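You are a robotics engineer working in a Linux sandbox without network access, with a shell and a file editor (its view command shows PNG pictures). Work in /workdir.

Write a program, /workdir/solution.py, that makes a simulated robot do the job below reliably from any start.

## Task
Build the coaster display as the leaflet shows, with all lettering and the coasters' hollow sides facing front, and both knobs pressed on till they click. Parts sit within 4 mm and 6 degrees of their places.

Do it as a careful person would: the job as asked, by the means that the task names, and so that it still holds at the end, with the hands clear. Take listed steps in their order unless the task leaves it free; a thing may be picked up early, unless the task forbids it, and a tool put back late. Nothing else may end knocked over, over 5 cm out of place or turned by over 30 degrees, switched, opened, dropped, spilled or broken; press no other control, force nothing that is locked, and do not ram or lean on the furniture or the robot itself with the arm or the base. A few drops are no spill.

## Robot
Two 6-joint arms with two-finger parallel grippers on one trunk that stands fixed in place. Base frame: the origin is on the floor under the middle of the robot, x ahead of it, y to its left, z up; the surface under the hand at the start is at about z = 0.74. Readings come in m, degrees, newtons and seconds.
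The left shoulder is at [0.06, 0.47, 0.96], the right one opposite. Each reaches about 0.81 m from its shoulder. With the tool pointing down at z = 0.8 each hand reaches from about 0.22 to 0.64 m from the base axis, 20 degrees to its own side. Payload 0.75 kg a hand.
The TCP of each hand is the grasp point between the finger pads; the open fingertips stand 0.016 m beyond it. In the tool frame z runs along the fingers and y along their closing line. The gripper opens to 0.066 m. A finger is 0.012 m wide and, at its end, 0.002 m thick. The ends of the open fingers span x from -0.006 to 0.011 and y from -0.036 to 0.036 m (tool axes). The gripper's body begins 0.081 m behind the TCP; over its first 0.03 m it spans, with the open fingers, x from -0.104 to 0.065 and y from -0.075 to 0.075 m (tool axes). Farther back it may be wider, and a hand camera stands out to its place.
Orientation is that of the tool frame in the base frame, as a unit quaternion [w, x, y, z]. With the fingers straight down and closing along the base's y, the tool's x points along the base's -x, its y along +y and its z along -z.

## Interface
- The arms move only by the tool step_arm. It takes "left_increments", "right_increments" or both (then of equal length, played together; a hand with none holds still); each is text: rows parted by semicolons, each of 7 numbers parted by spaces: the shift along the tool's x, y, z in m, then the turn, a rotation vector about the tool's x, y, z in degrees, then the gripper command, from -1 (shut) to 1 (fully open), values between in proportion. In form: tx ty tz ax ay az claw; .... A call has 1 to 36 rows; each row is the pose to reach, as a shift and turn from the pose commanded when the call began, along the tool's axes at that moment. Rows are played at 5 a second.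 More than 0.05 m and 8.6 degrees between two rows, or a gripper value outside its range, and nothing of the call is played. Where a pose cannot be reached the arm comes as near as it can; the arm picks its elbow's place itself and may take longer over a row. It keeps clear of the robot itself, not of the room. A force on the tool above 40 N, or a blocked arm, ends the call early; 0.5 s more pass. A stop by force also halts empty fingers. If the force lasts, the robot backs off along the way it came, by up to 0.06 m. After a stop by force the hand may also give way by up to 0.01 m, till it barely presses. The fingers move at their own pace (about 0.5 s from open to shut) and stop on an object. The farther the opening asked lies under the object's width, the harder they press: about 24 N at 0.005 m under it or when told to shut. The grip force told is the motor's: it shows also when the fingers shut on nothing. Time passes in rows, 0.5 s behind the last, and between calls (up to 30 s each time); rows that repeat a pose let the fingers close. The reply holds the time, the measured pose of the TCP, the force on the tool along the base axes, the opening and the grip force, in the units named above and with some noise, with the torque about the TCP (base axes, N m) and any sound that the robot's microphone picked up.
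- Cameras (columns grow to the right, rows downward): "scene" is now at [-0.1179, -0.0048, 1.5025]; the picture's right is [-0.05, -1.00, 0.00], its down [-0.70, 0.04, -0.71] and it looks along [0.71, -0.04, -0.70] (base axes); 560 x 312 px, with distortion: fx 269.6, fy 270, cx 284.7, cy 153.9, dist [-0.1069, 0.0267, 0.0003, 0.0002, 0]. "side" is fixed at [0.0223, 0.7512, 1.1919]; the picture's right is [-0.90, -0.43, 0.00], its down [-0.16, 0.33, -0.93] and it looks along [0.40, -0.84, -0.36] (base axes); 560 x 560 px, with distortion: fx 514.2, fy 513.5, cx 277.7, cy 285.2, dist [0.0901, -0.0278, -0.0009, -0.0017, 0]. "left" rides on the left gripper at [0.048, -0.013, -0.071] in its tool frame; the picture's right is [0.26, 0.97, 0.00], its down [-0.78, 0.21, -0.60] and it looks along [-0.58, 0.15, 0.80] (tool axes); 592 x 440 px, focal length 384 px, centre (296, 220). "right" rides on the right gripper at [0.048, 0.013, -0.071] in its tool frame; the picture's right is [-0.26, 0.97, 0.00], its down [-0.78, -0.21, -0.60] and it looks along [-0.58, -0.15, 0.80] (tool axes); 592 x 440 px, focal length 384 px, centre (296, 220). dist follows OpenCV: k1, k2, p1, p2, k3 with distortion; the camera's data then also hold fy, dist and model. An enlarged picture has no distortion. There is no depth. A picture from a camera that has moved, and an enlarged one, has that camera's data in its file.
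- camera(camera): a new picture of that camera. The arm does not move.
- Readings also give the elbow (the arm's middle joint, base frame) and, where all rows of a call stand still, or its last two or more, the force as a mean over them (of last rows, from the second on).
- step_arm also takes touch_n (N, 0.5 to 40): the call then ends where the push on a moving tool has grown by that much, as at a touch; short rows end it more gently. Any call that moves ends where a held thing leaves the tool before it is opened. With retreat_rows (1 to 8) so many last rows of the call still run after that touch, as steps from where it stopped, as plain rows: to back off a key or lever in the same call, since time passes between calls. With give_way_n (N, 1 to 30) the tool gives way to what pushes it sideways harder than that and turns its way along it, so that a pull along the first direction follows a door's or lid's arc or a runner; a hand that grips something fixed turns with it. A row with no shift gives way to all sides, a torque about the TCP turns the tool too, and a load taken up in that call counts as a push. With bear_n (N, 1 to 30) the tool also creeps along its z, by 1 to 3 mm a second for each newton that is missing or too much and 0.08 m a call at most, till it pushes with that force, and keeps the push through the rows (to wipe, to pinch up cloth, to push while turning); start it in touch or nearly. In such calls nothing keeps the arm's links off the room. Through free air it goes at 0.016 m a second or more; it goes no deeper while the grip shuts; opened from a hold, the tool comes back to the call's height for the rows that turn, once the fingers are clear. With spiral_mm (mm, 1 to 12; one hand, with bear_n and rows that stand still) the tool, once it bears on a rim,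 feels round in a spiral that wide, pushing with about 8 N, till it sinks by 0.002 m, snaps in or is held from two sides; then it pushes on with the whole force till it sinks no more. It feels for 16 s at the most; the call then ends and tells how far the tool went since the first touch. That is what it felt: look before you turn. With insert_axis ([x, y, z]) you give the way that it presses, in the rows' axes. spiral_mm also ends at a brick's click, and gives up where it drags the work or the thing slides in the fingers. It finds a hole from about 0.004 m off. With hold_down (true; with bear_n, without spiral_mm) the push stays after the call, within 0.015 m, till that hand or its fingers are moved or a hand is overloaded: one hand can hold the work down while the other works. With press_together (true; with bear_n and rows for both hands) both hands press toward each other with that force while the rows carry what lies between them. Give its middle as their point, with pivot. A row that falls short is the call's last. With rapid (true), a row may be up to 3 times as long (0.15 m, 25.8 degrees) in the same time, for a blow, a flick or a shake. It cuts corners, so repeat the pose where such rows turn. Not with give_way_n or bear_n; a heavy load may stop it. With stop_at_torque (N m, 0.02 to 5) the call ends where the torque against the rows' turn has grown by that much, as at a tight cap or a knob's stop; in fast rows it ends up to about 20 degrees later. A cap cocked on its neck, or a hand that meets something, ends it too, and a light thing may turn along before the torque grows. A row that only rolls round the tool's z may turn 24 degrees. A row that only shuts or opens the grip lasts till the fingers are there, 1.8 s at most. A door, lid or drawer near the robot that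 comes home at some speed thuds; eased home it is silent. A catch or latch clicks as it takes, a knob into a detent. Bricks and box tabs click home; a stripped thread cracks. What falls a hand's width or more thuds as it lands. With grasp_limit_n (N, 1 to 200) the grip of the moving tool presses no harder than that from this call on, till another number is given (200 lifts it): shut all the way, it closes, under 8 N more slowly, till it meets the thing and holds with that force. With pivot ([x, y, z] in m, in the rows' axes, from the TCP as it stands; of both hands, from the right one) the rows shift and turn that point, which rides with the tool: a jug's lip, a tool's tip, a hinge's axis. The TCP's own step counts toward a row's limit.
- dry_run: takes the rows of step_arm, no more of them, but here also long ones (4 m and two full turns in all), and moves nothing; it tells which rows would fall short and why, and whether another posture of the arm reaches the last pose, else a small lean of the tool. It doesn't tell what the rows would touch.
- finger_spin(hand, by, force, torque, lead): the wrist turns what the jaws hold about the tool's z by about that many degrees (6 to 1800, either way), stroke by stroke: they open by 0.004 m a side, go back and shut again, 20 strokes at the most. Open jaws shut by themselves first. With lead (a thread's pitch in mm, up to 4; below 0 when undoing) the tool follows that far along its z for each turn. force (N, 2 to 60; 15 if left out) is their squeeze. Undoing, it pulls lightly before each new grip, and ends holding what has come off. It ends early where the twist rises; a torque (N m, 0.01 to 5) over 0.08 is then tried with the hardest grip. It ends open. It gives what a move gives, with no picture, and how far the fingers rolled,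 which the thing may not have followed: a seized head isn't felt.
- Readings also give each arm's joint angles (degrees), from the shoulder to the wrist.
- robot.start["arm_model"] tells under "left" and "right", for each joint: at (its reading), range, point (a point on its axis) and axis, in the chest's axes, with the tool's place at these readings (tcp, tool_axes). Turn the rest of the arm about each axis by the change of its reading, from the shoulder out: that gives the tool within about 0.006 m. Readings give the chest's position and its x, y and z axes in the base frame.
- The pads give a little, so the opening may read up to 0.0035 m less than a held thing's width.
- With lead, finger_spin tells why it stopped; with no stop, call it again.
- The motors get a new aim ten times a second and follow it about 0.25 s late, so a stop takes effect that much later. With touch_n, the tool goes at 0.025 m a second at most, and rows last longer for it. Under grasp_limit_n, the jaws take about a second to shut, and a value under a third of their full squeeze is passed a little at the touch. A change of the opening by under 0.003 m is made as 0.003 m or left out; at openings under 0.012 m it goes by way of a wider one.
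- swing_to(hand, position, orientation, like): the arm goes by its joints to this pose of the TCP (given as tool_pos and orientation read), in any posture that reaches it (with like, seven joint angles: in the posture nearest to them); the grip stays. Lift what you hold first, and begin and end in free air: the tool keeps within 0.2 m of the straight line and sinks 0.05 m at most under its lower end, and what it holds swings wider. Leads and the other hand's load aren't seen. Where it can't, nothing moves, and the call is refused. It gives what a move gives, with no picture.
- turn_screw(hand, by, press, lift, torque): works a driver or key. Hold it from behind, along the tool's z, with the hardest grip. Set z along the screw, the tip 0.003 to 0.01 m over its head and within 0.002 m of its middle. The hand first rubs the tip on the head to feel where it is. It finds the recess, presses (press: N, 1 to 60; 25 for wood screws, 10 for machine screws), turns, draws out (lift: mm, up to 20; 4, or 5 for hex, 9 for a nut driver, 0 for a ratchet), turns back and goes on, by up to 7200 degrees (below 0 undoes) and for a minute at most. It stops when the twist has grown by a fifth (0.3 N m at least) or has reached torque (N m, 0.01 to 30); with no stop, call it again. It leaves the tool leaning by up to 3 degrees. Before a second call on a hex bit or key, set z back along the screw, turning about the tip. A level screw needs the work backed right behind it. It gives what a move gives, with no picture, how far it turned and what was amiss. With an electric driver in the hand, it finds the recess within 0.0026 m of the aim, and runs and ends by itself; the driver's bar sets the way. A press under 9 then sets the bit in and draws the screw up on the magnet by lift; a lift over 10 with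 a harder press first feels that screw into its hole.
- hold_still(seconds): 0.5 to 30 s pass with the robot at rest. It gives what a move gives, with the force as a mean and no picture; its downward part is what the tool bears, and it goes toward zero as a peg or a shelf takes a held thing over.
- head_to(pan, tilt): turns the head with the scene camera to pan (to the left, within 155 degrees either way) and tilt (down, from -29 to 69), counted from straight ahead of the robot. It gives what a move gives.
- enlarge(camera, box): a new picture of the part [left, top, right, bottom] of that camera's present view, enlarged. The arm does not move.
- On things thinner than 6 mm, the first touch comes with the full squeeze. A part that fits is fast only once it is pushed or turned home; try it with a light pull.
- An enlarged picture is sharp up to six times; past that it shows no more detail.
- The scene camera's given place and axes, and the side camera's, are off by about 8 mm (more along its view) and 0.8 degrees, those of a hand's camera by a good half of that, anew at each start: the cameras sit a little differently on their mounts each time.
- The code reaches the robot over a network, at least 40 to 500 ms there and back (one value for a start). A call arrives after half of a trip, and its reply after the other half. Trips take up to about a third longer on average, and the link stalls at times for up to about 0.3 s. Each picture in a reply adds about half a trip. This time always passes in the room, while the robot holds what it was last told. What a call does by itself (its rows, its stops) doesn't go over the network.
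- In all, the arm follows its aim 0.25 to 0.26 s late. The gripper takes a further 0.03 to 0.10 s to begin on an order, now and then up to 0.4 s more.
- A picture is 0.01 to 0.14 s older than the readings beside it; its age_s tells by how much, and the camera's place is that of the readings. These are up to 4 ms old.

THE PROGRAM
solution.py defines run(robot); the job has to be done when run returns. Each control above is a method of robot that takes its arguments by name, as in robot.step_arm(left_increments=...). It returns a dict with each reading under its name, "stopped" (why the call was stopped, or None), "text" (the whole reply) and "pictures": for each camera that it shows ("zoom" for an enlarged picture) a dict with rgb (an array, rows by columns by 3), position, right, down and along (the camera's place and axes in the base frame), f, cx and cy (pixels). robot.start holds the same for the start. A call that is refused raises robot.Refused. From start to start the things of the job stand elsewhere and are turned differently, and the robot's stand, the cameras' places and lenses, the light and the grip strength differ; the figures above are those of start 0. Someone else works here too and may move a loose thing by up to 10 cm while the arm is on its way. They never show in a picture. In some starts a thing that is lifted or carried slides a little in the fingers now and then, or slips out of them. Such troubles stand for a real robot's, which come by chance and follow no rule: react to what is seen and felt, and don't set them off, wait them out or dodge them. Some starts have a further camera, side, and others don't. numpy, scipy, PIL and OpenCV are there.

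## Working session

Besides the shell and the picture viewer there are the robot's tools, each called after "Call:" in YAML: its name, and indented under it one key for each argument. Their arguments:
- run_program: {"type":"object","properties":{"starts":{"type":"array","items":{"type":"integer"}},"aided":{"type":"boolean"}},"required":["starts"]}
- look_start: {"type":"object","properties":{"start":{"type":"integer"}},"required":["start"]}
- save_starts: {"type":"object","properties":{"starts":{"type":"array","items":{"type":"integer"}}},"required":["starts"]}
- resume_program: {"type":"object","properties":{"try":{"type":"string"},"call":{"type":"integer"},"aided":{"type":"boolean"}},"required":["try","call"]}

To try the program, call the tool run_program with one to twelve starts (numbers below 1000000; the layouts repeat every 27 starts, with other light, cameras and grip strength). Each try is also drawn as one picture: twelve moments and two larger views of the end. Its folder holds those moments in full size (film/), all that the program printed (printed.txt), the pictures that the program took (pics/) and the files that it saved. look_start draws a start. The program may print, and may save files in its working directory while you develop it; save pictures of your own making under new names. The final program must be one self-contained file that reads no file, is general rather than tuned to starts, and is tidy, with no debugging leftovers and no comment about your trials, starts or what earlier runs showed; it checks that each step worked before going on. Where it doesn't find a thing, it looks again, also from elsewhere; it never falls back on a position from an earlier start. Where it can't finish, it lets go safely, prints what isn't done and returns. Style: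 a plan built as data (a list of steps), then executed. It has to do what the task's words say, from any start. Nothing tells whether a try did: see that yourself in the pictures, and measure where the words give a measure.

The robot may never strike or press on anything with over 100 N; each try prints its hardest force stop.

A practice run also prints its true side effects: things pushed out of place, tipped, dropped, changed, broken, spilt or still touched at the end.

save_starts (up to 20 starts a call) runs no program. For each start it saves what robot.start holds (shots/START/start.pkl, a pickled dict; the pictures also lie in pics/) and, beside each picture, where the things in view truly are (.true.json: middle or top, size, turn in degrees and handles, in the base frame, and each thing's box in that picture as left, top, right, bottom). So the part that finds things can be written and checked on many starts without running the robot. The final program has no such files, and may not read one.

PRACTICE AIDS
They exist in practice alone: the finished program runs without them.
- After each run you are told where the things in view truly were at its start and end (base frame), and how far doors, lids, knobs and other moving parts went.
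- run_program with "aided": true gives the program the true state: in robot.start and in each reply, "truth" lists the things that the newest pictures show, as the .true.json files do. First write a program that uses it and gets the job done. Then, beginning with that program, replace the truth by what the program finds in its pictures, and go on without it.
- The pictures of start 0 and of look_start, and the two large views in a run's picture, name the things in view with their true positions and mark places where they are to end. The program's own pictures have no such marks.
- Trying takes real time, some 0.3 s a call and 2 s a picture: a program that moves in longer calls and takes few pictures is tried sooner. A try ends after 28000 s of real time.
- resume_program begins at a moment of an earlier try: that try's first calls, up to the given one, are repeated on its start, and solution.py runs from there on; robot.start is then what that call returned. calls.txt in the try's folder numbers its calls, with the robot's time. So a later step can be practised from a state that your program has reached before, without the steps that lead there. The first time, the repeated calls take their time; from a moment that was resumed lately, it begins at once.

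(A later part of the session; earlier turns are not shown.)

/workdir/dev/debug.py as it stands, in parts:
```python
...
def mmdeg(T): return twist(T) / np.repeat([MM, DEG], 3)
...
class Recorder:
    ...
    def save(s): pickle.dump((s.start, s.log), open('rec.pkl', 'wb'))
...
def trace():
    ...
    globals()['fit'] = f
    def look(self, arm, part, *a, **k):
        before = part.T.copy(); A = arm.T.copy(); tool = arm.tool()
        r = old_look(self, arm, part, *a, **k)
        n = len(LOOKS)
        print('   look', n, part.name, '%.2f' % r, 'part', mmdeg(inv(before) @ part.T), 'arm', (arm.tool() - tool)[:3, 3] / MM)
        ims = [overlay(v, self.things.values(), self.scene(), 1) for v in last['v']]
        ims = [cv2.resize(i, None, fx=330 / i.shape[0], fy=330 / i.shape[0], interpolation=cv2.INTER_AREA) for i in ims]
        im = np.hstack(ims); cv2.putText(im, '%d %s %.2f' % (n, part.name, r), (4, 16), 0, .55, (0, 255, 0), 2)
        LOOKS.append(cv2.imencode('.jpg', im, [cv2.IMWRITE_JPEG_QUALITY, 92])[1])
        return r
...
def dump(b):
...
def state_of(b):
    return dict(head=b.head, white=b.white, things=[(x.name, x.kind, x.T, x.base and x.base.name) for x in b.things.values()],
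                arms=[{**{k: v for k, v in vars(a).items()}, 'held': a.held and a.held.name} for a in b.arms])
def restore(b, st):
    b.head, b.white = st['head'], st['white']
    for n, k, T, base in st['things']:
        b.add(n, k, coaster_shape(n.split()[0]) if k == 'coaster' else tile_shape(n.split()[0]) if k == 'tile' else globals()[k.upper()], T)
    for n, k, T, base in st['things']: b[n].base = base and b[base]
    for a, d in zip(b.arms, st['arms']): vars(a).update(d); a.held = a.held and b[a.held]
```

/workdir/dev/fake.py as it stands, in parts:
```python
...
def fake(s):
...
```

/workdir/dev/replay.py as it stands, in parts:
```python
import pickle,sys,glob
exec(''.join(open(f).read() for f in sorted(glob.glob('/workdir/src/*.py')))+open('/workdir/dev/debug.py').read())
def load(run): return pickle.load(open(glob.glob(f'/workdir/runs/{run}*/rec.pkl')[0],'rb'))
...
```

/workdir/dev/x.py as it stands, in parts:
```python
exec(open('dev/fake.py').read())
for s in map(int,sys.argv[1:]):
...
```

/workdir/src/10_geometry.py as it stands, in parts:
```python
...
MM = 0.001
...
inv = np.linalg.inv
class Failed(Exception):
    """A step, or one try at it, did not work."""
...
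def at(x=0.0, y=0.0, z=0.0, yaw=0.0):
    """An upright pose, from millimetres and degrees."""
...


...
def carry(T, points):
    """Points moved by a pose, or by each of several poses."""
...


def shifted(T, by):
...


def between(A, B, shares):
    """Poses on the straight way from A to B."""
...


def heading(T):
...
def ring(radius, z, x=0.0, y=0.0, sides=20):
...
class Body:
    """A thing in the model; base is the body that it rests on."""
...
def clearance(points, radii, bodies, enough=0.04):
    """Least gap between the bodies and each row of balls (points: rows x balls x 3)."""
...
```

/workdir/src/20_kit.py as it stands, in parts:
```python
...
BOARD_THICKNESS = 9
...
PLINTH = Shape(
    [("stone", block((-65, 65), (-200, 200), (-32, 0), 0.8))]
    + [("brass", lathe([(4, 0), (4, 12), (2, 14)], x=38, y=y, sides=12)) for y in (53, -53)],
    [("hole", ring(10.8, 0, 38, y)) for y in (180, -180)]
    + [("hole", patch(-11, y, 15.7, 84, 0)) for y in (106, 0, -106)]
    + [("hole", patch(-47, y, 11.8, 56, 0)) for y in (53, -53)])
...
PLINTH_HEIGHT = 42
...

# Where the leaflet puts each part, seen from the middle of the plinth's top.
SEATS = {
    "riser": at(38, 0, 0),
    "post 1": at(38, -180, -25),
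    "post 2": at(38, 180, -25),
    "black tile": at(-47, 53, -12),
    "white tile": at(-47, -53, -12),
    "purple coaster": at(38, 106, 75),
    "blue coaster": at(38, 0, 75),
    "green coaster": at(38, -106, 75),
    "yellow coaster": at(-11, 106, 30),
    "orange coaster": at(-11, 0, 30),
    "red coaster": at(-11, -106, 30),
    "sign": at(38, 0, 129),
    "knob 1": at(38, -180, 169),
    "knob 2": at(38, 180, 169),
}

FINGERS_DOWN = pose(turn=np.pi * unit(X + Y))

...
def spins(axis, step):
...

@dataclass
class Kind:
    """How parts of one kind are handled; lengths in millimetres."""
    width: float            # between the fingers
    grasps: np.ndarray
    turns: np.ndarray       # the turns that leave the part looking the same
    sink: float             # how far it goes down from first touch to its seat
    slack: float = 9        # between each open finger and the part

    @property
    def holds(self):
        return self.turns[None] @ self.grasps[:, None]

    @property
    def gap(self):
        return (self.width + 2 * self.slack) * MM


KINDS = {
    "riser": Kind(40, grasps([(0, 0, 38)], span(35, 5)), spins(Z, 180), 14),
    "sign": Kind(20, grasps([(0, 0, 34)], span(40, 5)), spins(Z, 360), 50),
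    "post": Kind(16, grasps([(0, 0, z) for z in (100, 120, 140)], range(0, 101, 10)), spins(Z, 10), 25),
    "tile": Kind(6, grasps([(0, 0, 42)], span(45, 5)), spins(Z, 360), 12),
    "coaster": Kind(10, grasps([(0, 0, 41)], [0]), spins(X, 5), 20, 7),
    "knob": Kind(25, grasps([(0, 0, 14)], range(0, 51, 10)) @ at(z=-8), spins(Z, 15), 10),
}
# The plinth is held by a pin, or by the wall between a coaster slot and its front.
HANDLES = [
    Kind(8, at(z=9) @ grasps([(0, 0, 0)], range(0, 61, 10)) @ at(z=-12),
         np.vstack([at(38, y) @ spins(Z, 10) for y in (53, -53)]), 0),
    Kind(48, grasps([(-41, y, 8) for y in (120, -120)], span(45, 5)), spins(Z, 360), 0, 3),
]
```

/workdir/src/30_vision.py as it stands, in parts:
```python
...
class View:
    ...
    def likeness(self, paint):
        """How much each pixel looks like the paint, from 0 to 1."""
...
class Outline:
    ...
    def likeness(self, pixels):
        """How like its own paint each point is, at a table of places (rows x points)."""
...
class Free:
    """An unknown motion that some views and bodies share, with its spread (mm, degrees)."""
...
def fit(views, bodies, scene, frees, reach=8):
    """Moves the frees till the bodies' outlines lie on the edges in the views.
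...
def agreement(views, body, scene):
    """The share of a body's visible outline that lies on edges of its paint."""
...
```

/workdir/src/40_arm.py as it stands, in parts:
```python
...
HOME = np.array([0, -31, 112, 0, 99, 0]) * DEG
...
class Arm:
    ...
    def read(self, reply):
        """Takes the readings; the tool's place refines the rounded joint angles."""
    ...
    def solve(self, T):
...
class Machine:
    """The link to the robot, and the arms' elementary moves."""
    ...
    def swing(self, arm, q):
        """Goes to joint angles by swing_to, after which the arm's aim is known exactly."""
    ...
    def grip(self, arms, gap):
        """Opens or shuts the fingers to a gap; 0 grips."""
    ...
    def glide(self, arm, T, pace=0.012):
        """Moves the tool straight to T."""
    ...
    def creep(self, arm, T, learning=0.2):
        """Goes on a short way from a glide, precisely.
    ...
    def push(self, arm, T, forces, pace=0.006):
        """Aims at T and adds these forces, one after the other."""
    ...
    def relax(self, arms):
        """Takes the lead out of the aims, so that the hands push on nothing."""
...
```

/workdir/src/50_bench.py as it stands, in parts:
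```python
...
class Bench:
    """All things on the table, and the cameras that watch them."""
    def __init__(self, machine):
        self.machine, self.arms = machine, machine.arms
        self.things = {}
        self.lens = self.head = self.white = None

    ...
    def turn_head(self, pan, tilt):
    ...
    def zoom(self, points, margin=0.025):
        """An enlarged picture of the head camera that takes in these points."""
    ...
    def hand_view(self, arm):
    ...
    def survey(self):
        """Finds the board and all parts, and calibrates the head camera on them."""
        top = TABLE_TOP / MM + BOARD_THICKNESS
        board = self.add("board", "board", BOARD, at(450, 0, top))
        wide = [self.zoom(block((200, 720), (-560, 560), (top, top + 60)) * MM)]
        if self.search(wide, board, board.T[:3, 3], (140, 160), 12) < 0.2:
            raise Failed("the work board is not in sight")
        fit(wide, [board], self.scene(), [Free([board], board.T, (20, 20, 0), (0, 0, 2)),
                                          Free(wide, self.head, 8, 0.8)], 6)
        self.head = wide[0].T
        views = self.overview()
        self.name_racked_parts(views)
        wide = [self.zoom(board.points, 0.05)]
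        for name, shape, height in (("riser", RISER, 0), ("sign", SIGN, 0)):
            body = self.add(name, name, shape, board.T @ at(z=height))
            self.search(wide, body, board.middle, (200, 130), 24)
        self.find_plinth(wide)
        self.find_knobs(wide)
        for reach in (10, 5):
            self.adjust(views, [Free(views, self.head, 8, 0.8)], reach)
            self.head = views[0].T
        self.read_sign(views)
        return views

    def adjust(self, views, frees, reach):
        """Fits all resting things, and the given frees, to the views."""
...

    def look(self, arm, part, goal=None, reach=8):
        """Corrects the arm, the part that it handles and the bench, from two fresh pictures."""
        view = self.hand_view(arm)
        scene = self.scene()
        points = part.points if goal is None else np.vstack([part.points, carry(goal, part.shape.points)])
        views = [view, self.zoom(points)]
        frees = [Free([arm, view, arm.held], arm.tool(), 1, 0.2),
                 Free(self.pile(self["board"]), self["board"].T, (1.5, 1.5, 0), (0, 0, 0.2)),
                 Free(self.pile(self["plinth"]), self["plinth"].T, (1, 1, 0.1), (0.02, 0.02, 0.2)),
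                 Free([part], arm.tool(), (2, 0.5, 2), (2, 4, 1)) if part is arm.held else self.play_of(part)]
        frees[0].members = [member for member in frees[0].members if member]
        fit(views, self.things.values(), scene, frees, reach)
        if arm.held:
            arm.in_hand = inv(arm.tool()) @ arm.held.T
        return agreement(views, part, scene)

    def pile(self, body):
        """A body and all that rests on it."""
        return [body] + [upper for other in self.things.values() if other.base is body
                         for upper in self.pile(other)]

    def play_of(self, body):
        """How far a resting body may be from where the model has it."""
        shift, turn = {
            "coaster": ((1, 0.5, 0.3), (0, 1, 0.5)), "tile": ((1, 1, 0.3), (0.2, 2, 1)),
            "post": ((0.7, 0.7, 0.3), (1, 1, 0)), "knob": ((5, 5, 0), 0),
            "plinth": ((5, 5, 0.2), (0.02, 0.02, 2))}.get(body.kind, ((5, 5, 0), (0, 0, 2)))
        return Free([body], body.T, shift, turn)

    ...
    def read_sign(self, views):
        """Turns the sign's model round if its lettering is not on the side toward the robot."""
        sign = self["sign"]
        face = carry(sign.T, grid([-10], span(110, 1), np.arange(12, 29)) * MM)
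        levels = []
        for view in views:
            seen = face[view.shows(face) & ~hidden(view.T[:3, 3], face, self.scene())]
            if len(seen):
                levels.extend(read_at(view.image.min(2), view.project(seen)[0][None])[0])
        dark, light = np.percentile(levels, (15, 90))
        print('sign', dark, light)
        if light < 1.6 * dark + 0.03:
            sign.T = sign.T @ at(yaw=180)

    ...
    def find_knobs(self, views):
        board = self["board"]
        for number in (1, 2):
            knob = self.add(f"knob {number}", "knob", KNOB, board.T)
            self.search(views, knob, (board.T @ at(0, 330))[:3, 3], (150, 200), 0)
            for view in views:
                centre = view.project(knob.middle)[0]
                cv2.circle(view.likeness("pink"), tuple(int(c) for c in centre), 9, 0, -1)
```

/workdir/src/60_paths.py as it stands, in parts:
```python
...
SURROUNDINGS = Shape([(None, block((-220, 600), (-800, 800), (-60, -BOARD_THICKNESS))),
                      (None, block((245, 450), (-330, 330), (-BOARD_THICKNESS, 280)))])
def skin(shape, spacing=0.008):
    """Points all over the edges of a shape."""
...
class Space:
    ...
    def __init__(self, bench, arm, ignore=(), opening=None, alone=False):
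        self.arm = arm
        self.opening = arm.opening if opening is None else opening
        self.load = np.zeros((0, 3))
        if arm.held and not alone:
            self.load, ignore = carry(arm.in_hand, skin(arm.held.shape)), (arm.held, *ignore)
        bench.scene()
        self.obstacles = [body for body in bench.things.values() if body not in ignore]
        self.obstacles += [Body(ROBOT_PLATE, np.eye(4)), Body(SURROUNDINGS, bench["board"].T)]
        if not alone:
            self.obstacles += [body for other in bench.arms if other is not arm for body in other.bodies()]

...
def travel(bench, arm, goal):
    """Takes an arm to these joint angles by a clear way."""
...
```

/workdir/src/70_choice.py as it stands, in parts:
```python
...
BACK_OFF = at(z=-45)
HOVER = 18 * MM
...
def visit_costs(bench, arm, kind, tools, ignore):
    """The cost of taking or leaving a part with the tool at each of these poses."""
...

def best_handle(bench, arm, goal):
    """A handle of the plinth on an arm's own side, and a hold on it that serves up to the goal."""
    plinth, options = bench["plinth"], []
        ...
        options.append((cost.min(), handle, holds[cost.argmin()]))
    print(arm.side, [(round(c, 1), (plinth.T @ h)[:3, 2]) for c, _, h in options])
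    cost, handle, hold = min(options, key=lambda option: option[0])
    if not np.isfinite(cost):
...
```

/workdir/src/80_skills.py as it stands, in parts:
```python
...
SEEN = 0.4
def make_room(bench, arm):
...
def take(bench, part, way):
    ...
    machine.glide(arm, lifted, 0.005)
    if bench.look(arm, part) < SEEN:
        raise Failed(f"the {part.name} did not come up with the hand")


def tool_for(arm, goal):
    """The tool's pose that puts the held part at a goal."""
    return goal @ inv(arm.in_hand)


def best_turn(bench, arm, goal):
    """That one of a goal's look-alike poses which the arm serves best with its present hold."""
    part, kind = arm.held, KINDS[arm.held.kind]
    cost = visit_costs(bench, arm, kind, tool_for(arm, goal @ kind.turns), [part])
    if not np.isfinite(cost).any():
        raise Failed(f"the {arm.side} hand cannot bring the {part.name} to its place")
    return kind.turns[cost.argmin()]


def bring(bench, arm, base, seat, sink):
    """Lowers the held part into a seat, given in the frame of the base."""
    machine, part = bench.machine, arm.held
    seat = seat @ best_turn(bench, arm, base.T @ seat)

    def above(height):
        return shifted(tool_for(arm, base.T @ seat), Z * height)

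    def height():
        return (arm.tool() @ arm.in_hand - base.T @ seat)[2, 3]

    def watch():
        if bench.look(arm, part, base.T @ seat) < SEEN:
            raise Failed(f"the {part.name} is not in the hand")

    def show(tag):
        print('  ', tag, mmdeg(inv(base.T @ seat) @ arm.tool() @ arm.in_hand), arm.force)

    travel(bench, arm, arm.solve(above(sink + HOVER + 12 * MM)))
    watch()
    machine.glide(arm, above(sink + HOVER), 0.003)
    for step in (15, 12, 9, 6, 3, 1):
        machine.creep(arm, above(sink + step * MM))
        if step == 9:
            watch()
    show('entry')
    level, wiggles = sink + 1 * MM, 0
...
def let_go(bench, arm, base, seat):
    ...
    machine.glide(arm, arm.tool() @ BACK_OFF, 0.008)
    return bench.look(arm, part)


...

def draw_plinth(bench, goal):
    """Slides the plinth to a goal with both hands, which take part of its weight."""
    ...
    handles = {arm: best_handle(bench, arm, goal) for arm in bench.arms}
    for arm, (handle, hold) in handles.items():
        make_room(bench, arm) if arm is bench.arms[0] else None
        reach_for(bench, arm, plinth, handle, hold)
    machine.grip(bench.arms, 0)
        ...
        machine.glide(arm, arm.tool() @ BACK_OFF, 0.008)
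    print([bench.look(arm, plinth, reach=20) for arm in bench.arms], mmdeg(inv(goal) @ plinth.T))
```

View /workdir/dev/a.png

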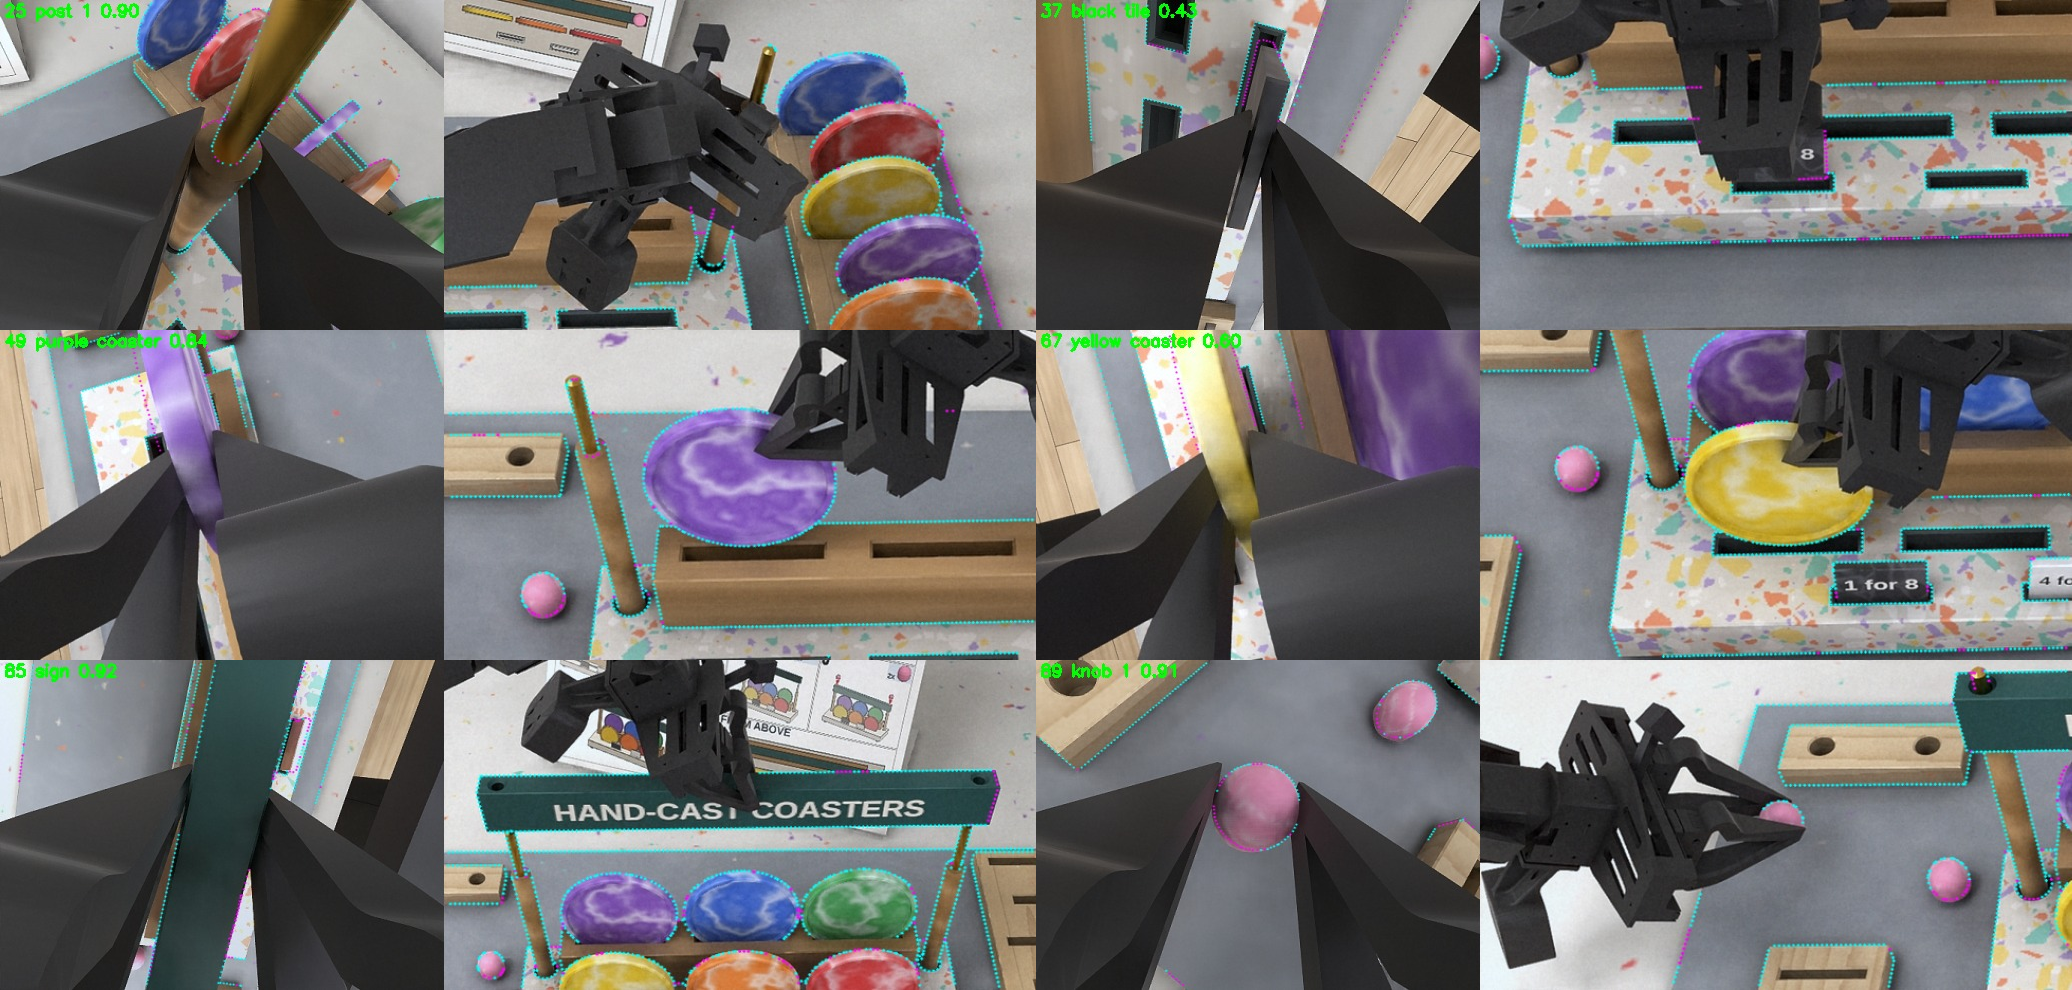

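```bash
cd /workdir && python - <<'E'
p='src/20_kit.py';s=open(p).read()
s=s.replace(s[s.index('# Where the leaflet puts'):s.index('FINGERS_DOWN =')],'''# Where the leaflet puts each part, seen from the middle of the plinth's top.
SEATS = {
    "riser": at(38, 0, 0),
    "post 1": at(38, -180, -22),
    "post 2": at(38, 180, -22),
    "black tile": at(-47, 53, -12),
    "white tile": at(-47, -53, -12),
    "purple coaster": at(38, 106, 77),
    "blue coaster": at(38, 0, 77),
    "green coaster": at(38, -106, 77),
    "yellow coaster": at(-11, 106, 32),
    "orange coaster": at(-11, 0, 32),
    "red coaster": at(-11, -106, 32),
    "sign": at(38, 0, 132),
    "knob 1": at(38, -180, 172),
    "knob 2": at(38, 180, 172),
}

''')
s=s.replace("50.2)","50.6)")
s=s.replace('spins(Z, 10), 25),','spins(Z, 10), 22, axis=Z),').replace('spins(X, 5), 20, 7),','spins(X, 5), 18, 7, axis=X),').replace('spins(Z, 15), 10),','spins(Z, 15), 10, axis=Z),')
s=s.replace('''    slack: float = 9        # between each open finger and the part
''','''    slack: float = 9        # between each open finger and the part
    axis: np.ndarray = 0.0  # about which it is round
''')
open(p,'w').write(s)

p='src/50_bench.py';s=open(p).read()
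s=s.replace(s[s.index("    def look(self"):s.index("    def pile(self")],'''    def look(self, arm, part, goal=None, reach=8):
        """Corrects the arm, the part that it handles and the bench, from two fresh pictures.

        Returns how well the part's outline then agrees with them.
        """
        view = self.hand_view(arm)
        scene = self.scene()
        points = part.points if goal is None else np.vstack([part.points, carry(goal, part.shape.points)])
        views = [view, self.zoom(points)]
        frees = [Free([arm, view] + [arm.held] * bool(arm.held), arm.tool(), 1, 0.2),
                 Free(self.pile(self["board"]), self["board"].T, (1.5, 1.5, 0), (0, 0, 0.2)),
                 Free(self.pile(self["plinth"]), self["plinth"].T, (1, 1, 0.1), (0.02, 0.02, 0.2)),
                 self.play_in_hand(arm) if part is arm.held else self.play_of(part)]
        if part.kind == "knob":
            frees += [self.play_of(self[f"post {number}"]) for number in (1, 2)]
        fit(views, self.things.values(), scene, frees, reach)
        if arm.held:
            arm.in_hand = inv(arm.tool()) @ arm.held.T
        return agreement(views, part, scene)

    def play_in_hand(self, arm):
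        """How far a held part may be from where the model has it: most of all along the pads."""
        part, tool = arm.held, arm.tool()
        frame = shifted(part.T, tool[:3, 3] - part.T[:3, 3])
        closing = abs(tool[:3, 1] @ frame[:3, :3])
        return Free([part], frame, 2 - 1.5 * closing, (1.5 + 2.5 * closing) * (1 - KINDS[part.kind].axis))

''')
s=s.replace('''"coaster": ((1, 0.5, 0.3), (0, 1, 0.5))''','''"coaster": ((1, 2, 0.3), (0, 1, 0.5))''')
s=s.replace('''        self.read_sign(views)
        return views
''','''        self.read_sign(views)
        self.table = Body(SURROUNDINGS, board.T)
        return views
''')
s=s.replace("self.lens = self.head = self.white = None","self.lens = self.head = self.white = self.table = None")
s=s.replace("        print('sign', dark, light)\n","")
s=s.replace('''                cv2.circle(view.likeness("pink"), tuple(int(c) for c in centre), 9, 0, -1)
''','''                cv2.circle(view.likeness("pink"), tuple(int(c) for c in centre), 9, 0, -1)
        first, second = self["knob 1"], self["knob 2"]
        first.T, second.T = sorted((first.T, second.T), key=lambda T: T[1, 3])
''')
open(p,'w').write(s)
p='src/60_paths.py';s=open(p).read()
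s=s.replace('Body(SURROUNDINGS, bench["board"].T)','bench.table')
open(p,'w').write(s)
p='dev/fake.py';s=open(p).read()
s=s.replace("    return b\n","    b.table=Body(SURROUNDINGS,B)\n    return b\n")
open(p,'w').write(s)
p='dev/debug.py';s=open(p).read()
s=s.replace("return dict(head=b.head,","return dict(table=b.table.T, head=b.head,").replace("b[n].base = base and b[base]","b[n].base = b.things.get(base)").replace("    b.head, b.white = st['head'], st['white']","    b.head, b.white, b.table = st['head'], st['white'], Body(SURROUNDINGS, st['table'])")
open(p,'w').write(s)

p='src/70_choice.py';s=open(p).read()
s=s.replace(s[s.index("@dataclass\nclass Carry"):s.index("def best_handle")],'''@dataclass
class Place:
    """A pose on a base, and how deep (m) a part goes in to get there."""
    base: Body
    seat: np.ndarray
    sink: float = 0.0

    @property
    def T(self):
        return self.base.T @ self.seat


@dataclass
class Carry:
    """A way to bring a part to a place: the arm, and its hold on the part at the start."""
    cost: float = np.inf
    arm: Arm = None
    hold: np.ndarray = None
    place: Place = None


def cheapest(ways):
    return min(ways, key=lambda way: way.cost, default=Carry())


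def best_carry(bench, part, start, place, ignore=()):
    kind, ways = KINDS[part.kind], []
    for arm in bench.arms:
        take = visit_costs(bench, arm, kind, start @ kind.holds, [part])
        if np.isfinite(take).any():
            leave = visit_costs(bench, arm, kind, place.T @ kind.holds, [part, *ignore])
            total = take + leave.min(1, keepdims=True)
            ways.append(Carry(total.min(), arm, kind.holds.reshape(-1, 4, 4)[total.argmin()], place))
    return cheapest(ways)


def is_free(bench, part, place):
    """Whether a part would stand in a place with room between it and all other things."""
    margin = 3 * MM if place.sink else 15 * MM
    points = carry(place.T, skin(part.shape))
    points[:, 2] = np.maximum(points[:, 2], points[:, 2].min() + place.sink + margin + 10 * MM)
    others = [body for body in bench.things.values() if body is not part]
    return clearance(points[None], np.zeros(len(points)), others)[0] > margin


def best_stopover(bench, part, spots, place, ignore=()):
    """The carry to that one of the free spots from which the part gets on best to its place."""
    ways = [best_carry(bench, part, part.T, spot) for spot in spots if is_free(bench, part, spot)]
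    for way in ways:
        if np.isfinite(way.cost):
            way.cost += best_carry(bench, part, way.place.T, place, ignore).cost
    return cheapest(ways)


''')
s=s.replace("    print(arm.side, [(round(c, 1), (plinth.T @ h)[:3, 2]) for c, _, h in options])\n","    print(arm.side, [float(round(c, 1)) for c, _, h in options])\n")
open(p,'w').write(s)

p='src/80_skills.py';s=open(p).read()
s=s.replace(s[s.index("def tool_for"):s.index("def draw_plinth")],'''def tool_for(arm, goal):
    """The tool's pose that puts the held part at a goal."""
    return goal @ inv(arm.in_hand)


class Lowering:
    """Brings a held part down into a place, by sight and by touch."""

    def __init__(self, bench, arm, place):
        self.bench, self.machine, self.arm, self.part = bench, bench.machine, arm, arm.held
        kind = KINDS[self.part.kind]
        cost = visit_costs(bench, arm, kind, tool_for(arm, place.T @ kind.turns), [self.part])
        if not np.isfinite(cost).any():
            raise Failed(f"the {arm.side} hand cannot bring the {self.part.name} to its place")
        self.place = Place(place.base, place.seat @ kind.turns[cost.argmin()], place.sink)

    def above(self, height):
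        return shifted(tool_for(self.arm, self.place.T), Z * height)

    def offset(self):
        return (self.arm.tool() @ self.arm.in_hand - self.place.T)[:3, 3]

    def watch(self):
        self.bench.look(self.arm, self.part, self.place.T)
        check_hold(self.arm)

    def show(self, tag):
        print('  ', tag, mmdeg(inv(self.place.T) @ self.arm.tool() @ self.arm.in_hand), self.arm.force)

    def approach(self):
        """Comes to just above the place, and returns the height last aimed at."""
        arm, sink = self.arm, self.place.sink
        travel(self.bench, arm, arm.solve(self.above(sink + HOVER + 12 * MM)))
        self.watch()
        self.machine.glide(arm, self.above(sink + HOVER), 0.003)
        level, watched = sink + HOVER, False
        while self.offset()[2] > sink + 4 * MM and level > sink - 10 * MM:
            level -= 3 * MM
            self.machine.creep(arm, self.above(level))
            if not watched and self.offset()[2] < sink + 11 * MM:
                watched = True
                self.watch()
        self.show('entry')
        return level

    def sink(self, level, enough):
        """Goes down till the part rests no higher than enough; wiggles it where it catches."""
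        arm, wiggles, stalls = self.arm, 0, 0
        while wiggles < 5 and level > -25 * MM:
            before = self.offset()[2]
            level -= 7 * MM if 6 * MM < before < self.place.sink - 8 * MM else 3 * MM
            self.machine.creep(arm, self.above(level), 0)
            self.show('%.0f' % (level / MM))
            stalls = stalls + 1 if self.offset()[2] > before - 1.2 * MM else 0
            while (stalls > 2 or stalls and arm.force[2] > 5) and wiggles < 5:
                before = self.offset()[2]
                if before < enough:
                    return True
                wiggles += 1
                toward = np.clip(-1000 * self.offset(), -2, 2) * [1, 1, 0]
                circle = ring(1.5 + 0.6 * wiggles, -wiggles / 2, sides=8) + toward
                self.machine.push(arm, self.above(level), [*circle, 0 * Z])
                self.show('wiggle')
                stalls *= self.offset()[2] > before - 1.5 * MM
        return self.offset()[2] < enough

    def press(self):
        """Pushes down ever harder till a click is heard."""
        for force in (5, 10, 15, 20, 25, 30):
            self.machine.push(self.arm, self.above(0), [-Z * force] * 2)
            self.show('press %d %s' % (force, 'click' in self.machine.heard))
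            if "click" in self.machine.heard:
                return True
        return False


def check_hold(arm):
    if arm.opening < (KINDS[arm.held.kind].width - 5) * MM:
        part, arm.held = arm.held, None
        raise Failed(f"the {part.name} slipped out of the fingers")


def let_go(bench, arm, place):
    """Opens the fingers, draws them back and checks that the part has stayed in its place."""
    machine, part = bench.machine, arm.held
    machine.relax([arm])
    machine.grip([arm], KINDS[part.kind].gap)
    arm.held, part.base, part.T = None, place.base, place.T
    machine.glide(arm, arm.tool() @ BACK_OFF, 0.008)
    seen = bench.look(arm, part)
    print('  left', seen, mmdeg(inv(place.T) @ part.T))
    if seen < SEEN:
        raise Failed(f"the {part.name} did not stay in its place")


def put(bench, arm, place):
    """Sets the held part into a place; a knob on a post is pressed till it clicks."""
    snaps = place.base.kind == "post"
    for _ in range(3):
        lowering = Lowering(bench, arm, place)
        bench.machine.heard = ""
        home = lowering.sink(lowering.approach(), 7 * MM if snaps else 2.5 * MM)
        if home and snaps:
            home = lowering.press()
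        lowering.watch()
        lowering.show('seen')
        if home and lowering.offset()[2] < 4 * MM:
            return let_go(bench, arm, lowering.place)
        bench.machine.relax([arm])
        bench.machine.glide(arm, shifted(arm.tool(), Z * (place.sink + HOVER - lowering.offset()[2])), 0.004)
    raise Failed(f"the {arm.held.name} does not go in")


def move(bench, part, way):
    if not np.isfinite(way.cost):
        raise Failed(f"no hand can move the {part.name}")
    print(part.name, way.arm.side, '%.2f' % way.cost, len(bench.machine.robot.log))
    take(bench, part, way)
    put(bench, way.arm, way.place)


''')
s=s.replace('''    if bench.look(arm, part) < SEEN:
        raise Failed(f"the {part.name} did not come up with the hand")
''','''    bench.look(arm, part)
    check_hold(arm)
''')
s=s.replace("def draw_plinth(bench, goal):","def slide_plinth(bench, goal):")
s=s.replace('''    for arm, (handle, hold) in handles.items():
        make_room(bench, arm) if arm is bench.arms[0] else None
''','''    make_room(bench, bench.arms[0])
    for arm, (handle, hold) in handles.items():
''')
s=s.replace("    print([bench.look(arm, plinth, reach=20) for arm in bench.arms], mmdeg(inv(goal) @ plinth.T))","    print('  slid', [float(bench.look(arm, plinth, reach=20)) for arm in bench.arms], mmdeg(inv(goal) @ plinth.T))")
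open(p,'w').write(s)
E
cat > src/90_plan.py <<'E'


# ---------------------------------------------------------------------------
# The steps
# ---------------------------------------------------------------------------

def building_site(bench):
    """Where on the board the plinth is within easy reach of both hands."""
    board = bench["board"]
    x, y = board.T[:2, 3] / MM
    turned = abs(heading(bench["plinth"].T)) > np.pi / 2
    return Place(board, at(max(-100, 360 - x), np.clip(-y, -35, 35), PLINTH_HEIGHT, 180 * turned))


def place_of(bench, name):
    """The place of a part in the display; post 1 and knob 1 go on the robot's right."""
    plinth, (kind, *number) = bench["plinth"], name.split()
    sink = KINDS[bench[name].kind].sink * MM
    if kind == "knob":
        return Place(bench[f"post {number[0]}"], inv(SEATS["post 1"]) @ SEATS["knob 1"], sink)
    if kind == "post" and plinth.T[1, 1] < 0:
        name = f"post {3 - int(number[0])}"
    return Place(plinth, SEATS[name], sink)


def find_things(bench):
    for arm in bench.arms:
        bench.machine.swing(arm, HOME)
    bench.turn_head(0, 52)
    bench.survey()


def set_aside(bench, name):
    """Moves a part out of the plinth's way, if it is in it."""
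    part, plinth, site = bench[name], bench["plinth"], building_site(bench)
    points = carry(part.T, skin(part.shape))
    sweep_of_plinth = [Body(PLINTH, T) for T in between(plinth.T, site.T, np.linspace(0, 1, 5))]
    if clearance(points[None], np.zeros(len(points)), sweep_of_plinth)[0] > (0.012 if part.kind == "knob" else 0.039):
        return
    if part.kind == "knob":
        spots = [Place(bench["board"], at(x, y)) for x in (0, 45) for y in (290, 330, 370)]
        way = cheapest(best_carry(bench, part, part.T, spot) for spot in spots if is_free(bench, part, spot))
    else:
        spots = [Place(bench.table, at(10, side * y, -BOARD_THICKNESS, yaw))
                 for side in (1, -1) for y in (445, 505) for yaw in (90, -90)]
        later = Place(site.base, site.seat @ SEATS[name])
        way = best_stopover(bench, part, spots, later, [plinth, bench["riser"], bench["sign"]])
    move(bench, part, way)


def draw_plinth_near(bench):
    slide_plinth(bench, building_site(bench).T)


def stopovers(bench, part):
    """Places on the display where one hand can leave a part for the other."""
    if part.kind == "knob":
        front = -44 if bench["plinth"].T[0, 0] > 0 else 95
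        return [Place(bench["plinth"], at(front, y, 0 if front < 0 else -PLINTH_HEIGHT))
                for y in (-178, -140, -105, 105, 140, 178)]
    return [place_of(bench, other.name) for other in bench.things.values()
            if other.kind == part.kind and other is not part]


def mount(bench, name):
    """Puts a part in its place in the display, by way of the other hand if that is far easier."""
    part, place = bench[name], place_of(bench, name)
    way = best_carry(bench, part, part.T, place)
    if way.cost > 2.5:
        detour = best_stopover(bench, part, stopovers(bench, part), place)
        if detour.cost + 1 < way.cost:
            move(bench, part, detour)
            way = best_carry(bench, part, part.T, place)
    move(bench, part, way)


def withdraw(bench):
    for arm in bench.arms:
        travel(bench, arm, HOME)


PLAN = [
    (find_things,),
    (calibrate,),
    (set_aside, "sign", "riser", "knob 1", "knob 2"),
    (draw_plinth_near,),
    (mount, "riser"),
    (mount, "post 1", "post 2"),
    (mount, "black tile", "white tile"),
    (mount, "purple coaster", "blue coaster", "green coaster"),
    (mount, "yellow coaster", "orange coaster", "red coaster"),
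    (mount, "sign"),
    (mount, "knob 1", "knob 2"),
    (withdraw,),
]


def execute(bench):
    for action, *names in PLAN:
        if action is mount and bench[names[0]].kind != "knob":
            source = np.mean([bench[name].T[1, 3] for name in names])
            names.sort(key=lambda name: -abs(place_of(bench, name).T[1, 3] - source))
        for arguments in [[name] for name in names] or [[]]:
            action(bench, *arguments)


def run(robot):
    execute(Bench(Machine(robot)))
E
cat > dev/t3.py <<'E'
def run(robot):
    R = Recorder(robot); trace(); b = Bench(Machine(R))
    out = open('log.txt', 'w'); real = print
    def log(*a):
        real(*a, file=out); out.flush()
        if not str(a[0]).startswith(' '): LINES.append(' '.join(map(str, a)))
    globals()['print'] = log; LINES = []
    try: execute(b)
    except Failed as f: print('FAILED', f)
    finally: R.save(); dump(b); real(*LINES[-2:], sep=' | ')
E
dev/build.sh debug t3
```

```text
1669 solution.py
```

Call:
run_program:
  starts: [1]
  aided: true

```text
start 1: the program ran to its end; ended at 1399 s after 700 calls; force stops 0; side effects: cd yellow is still touched; picture: runs/019_start1/film.png
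truly, at the start (base frame, m): terrazzo display plinth middle [0.557, -0.004, 0.777], turned -90.0 degrees; slotted oak riser middle [0.432, -0.005, 0.771], turned -90.0 degrees; purple display coaster middle [0.446, -0.325, 0.8], turned -90.0 degrees; blue display coaster middle [0.608, -0.308, 0.8], turned -90.0 degrees; green display coaster middle [0.338, -0.325, 0.8], turned -90.0 degrees; yellow display coaster middle [0.5, -0.309, 0.8], turned -90.0 degrees; orange display coaster middle [0.392, -0.309, 0.8], turned -90.0 degrees; red display coaster middle [0.554, -0.324, 0.8], turned -90.0 degrees; sign post middle [0.585, 0.336, 0.852], turned -90.0 degrees; sign post middle [0.586, 0.266, 0.852], turned -90.0 degrees; header sign middle [0.352, -0.005, 0.769], turned -90.0 degrees; black price tile middle [0.406, 0.3, 0.774], turned -90.0 degrees; white price tile middle [0.346, 0.3, 0.774], turned -90.0 degrees; post knob middle [0.478, 0.375, 0.762], turned -154.0 degrees; post knob middle [0.496, 0.245, 0.762], turned 140.0 degrees; coaster display work board middle [0.472, -0.005, 0.753], turned -90.0 degrees
truly, at the end (base frame, m): terrazzo display plinth middle [0.381, 0.002, 0.777], turned -88.0 degrees; slotted oak riser middle [0.418, 0.003, 0.813], turned -88.0 degrees; purple display coaster middle [0.415, 0.11, 0.868], turned -88.0 degrees; blue display coaster middle [0.419, 0.006, 0.868], turned -88.0 degrees; green display coaster middle [0.422, -0.1, 0.868], turned -88.0 degrees; yellow display coaster middle [0.371, 0.114, 0.845], turned -87.0 degrees; orange display coaster middle [0.391, -0.309, 0.8], turned -90.0 degrees; red display coaster middle [0.553, -0.324, 0.8], turned -90.0 degrees; sign post middle [0.412, 0.183,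 0.871], turned 133.0 degrees; sign post middle [0.424, -0.177, 0.871], turned -167.0 degrees; header sign middle [0.482, 0.44, 0.76], turned -180.0 degrees; black price tile middle [0.331, 0.053, 0.8], turned -88.0 degrees; white price tile middle [0.335, -0.053, 0.8], turned -88.0 degrees; post knob middle [0.477, 0.376, 0.762], turned -154.0 degrees; post knob middle [0.495, 0.245, 0.762], turned 140.0 degrees; coaster display work board middle [0.47, -0.004, 0.753], turned -90.0 degrees
yellow coaster right 0.93 602 | FAILED the yellow coaster does not go in
```

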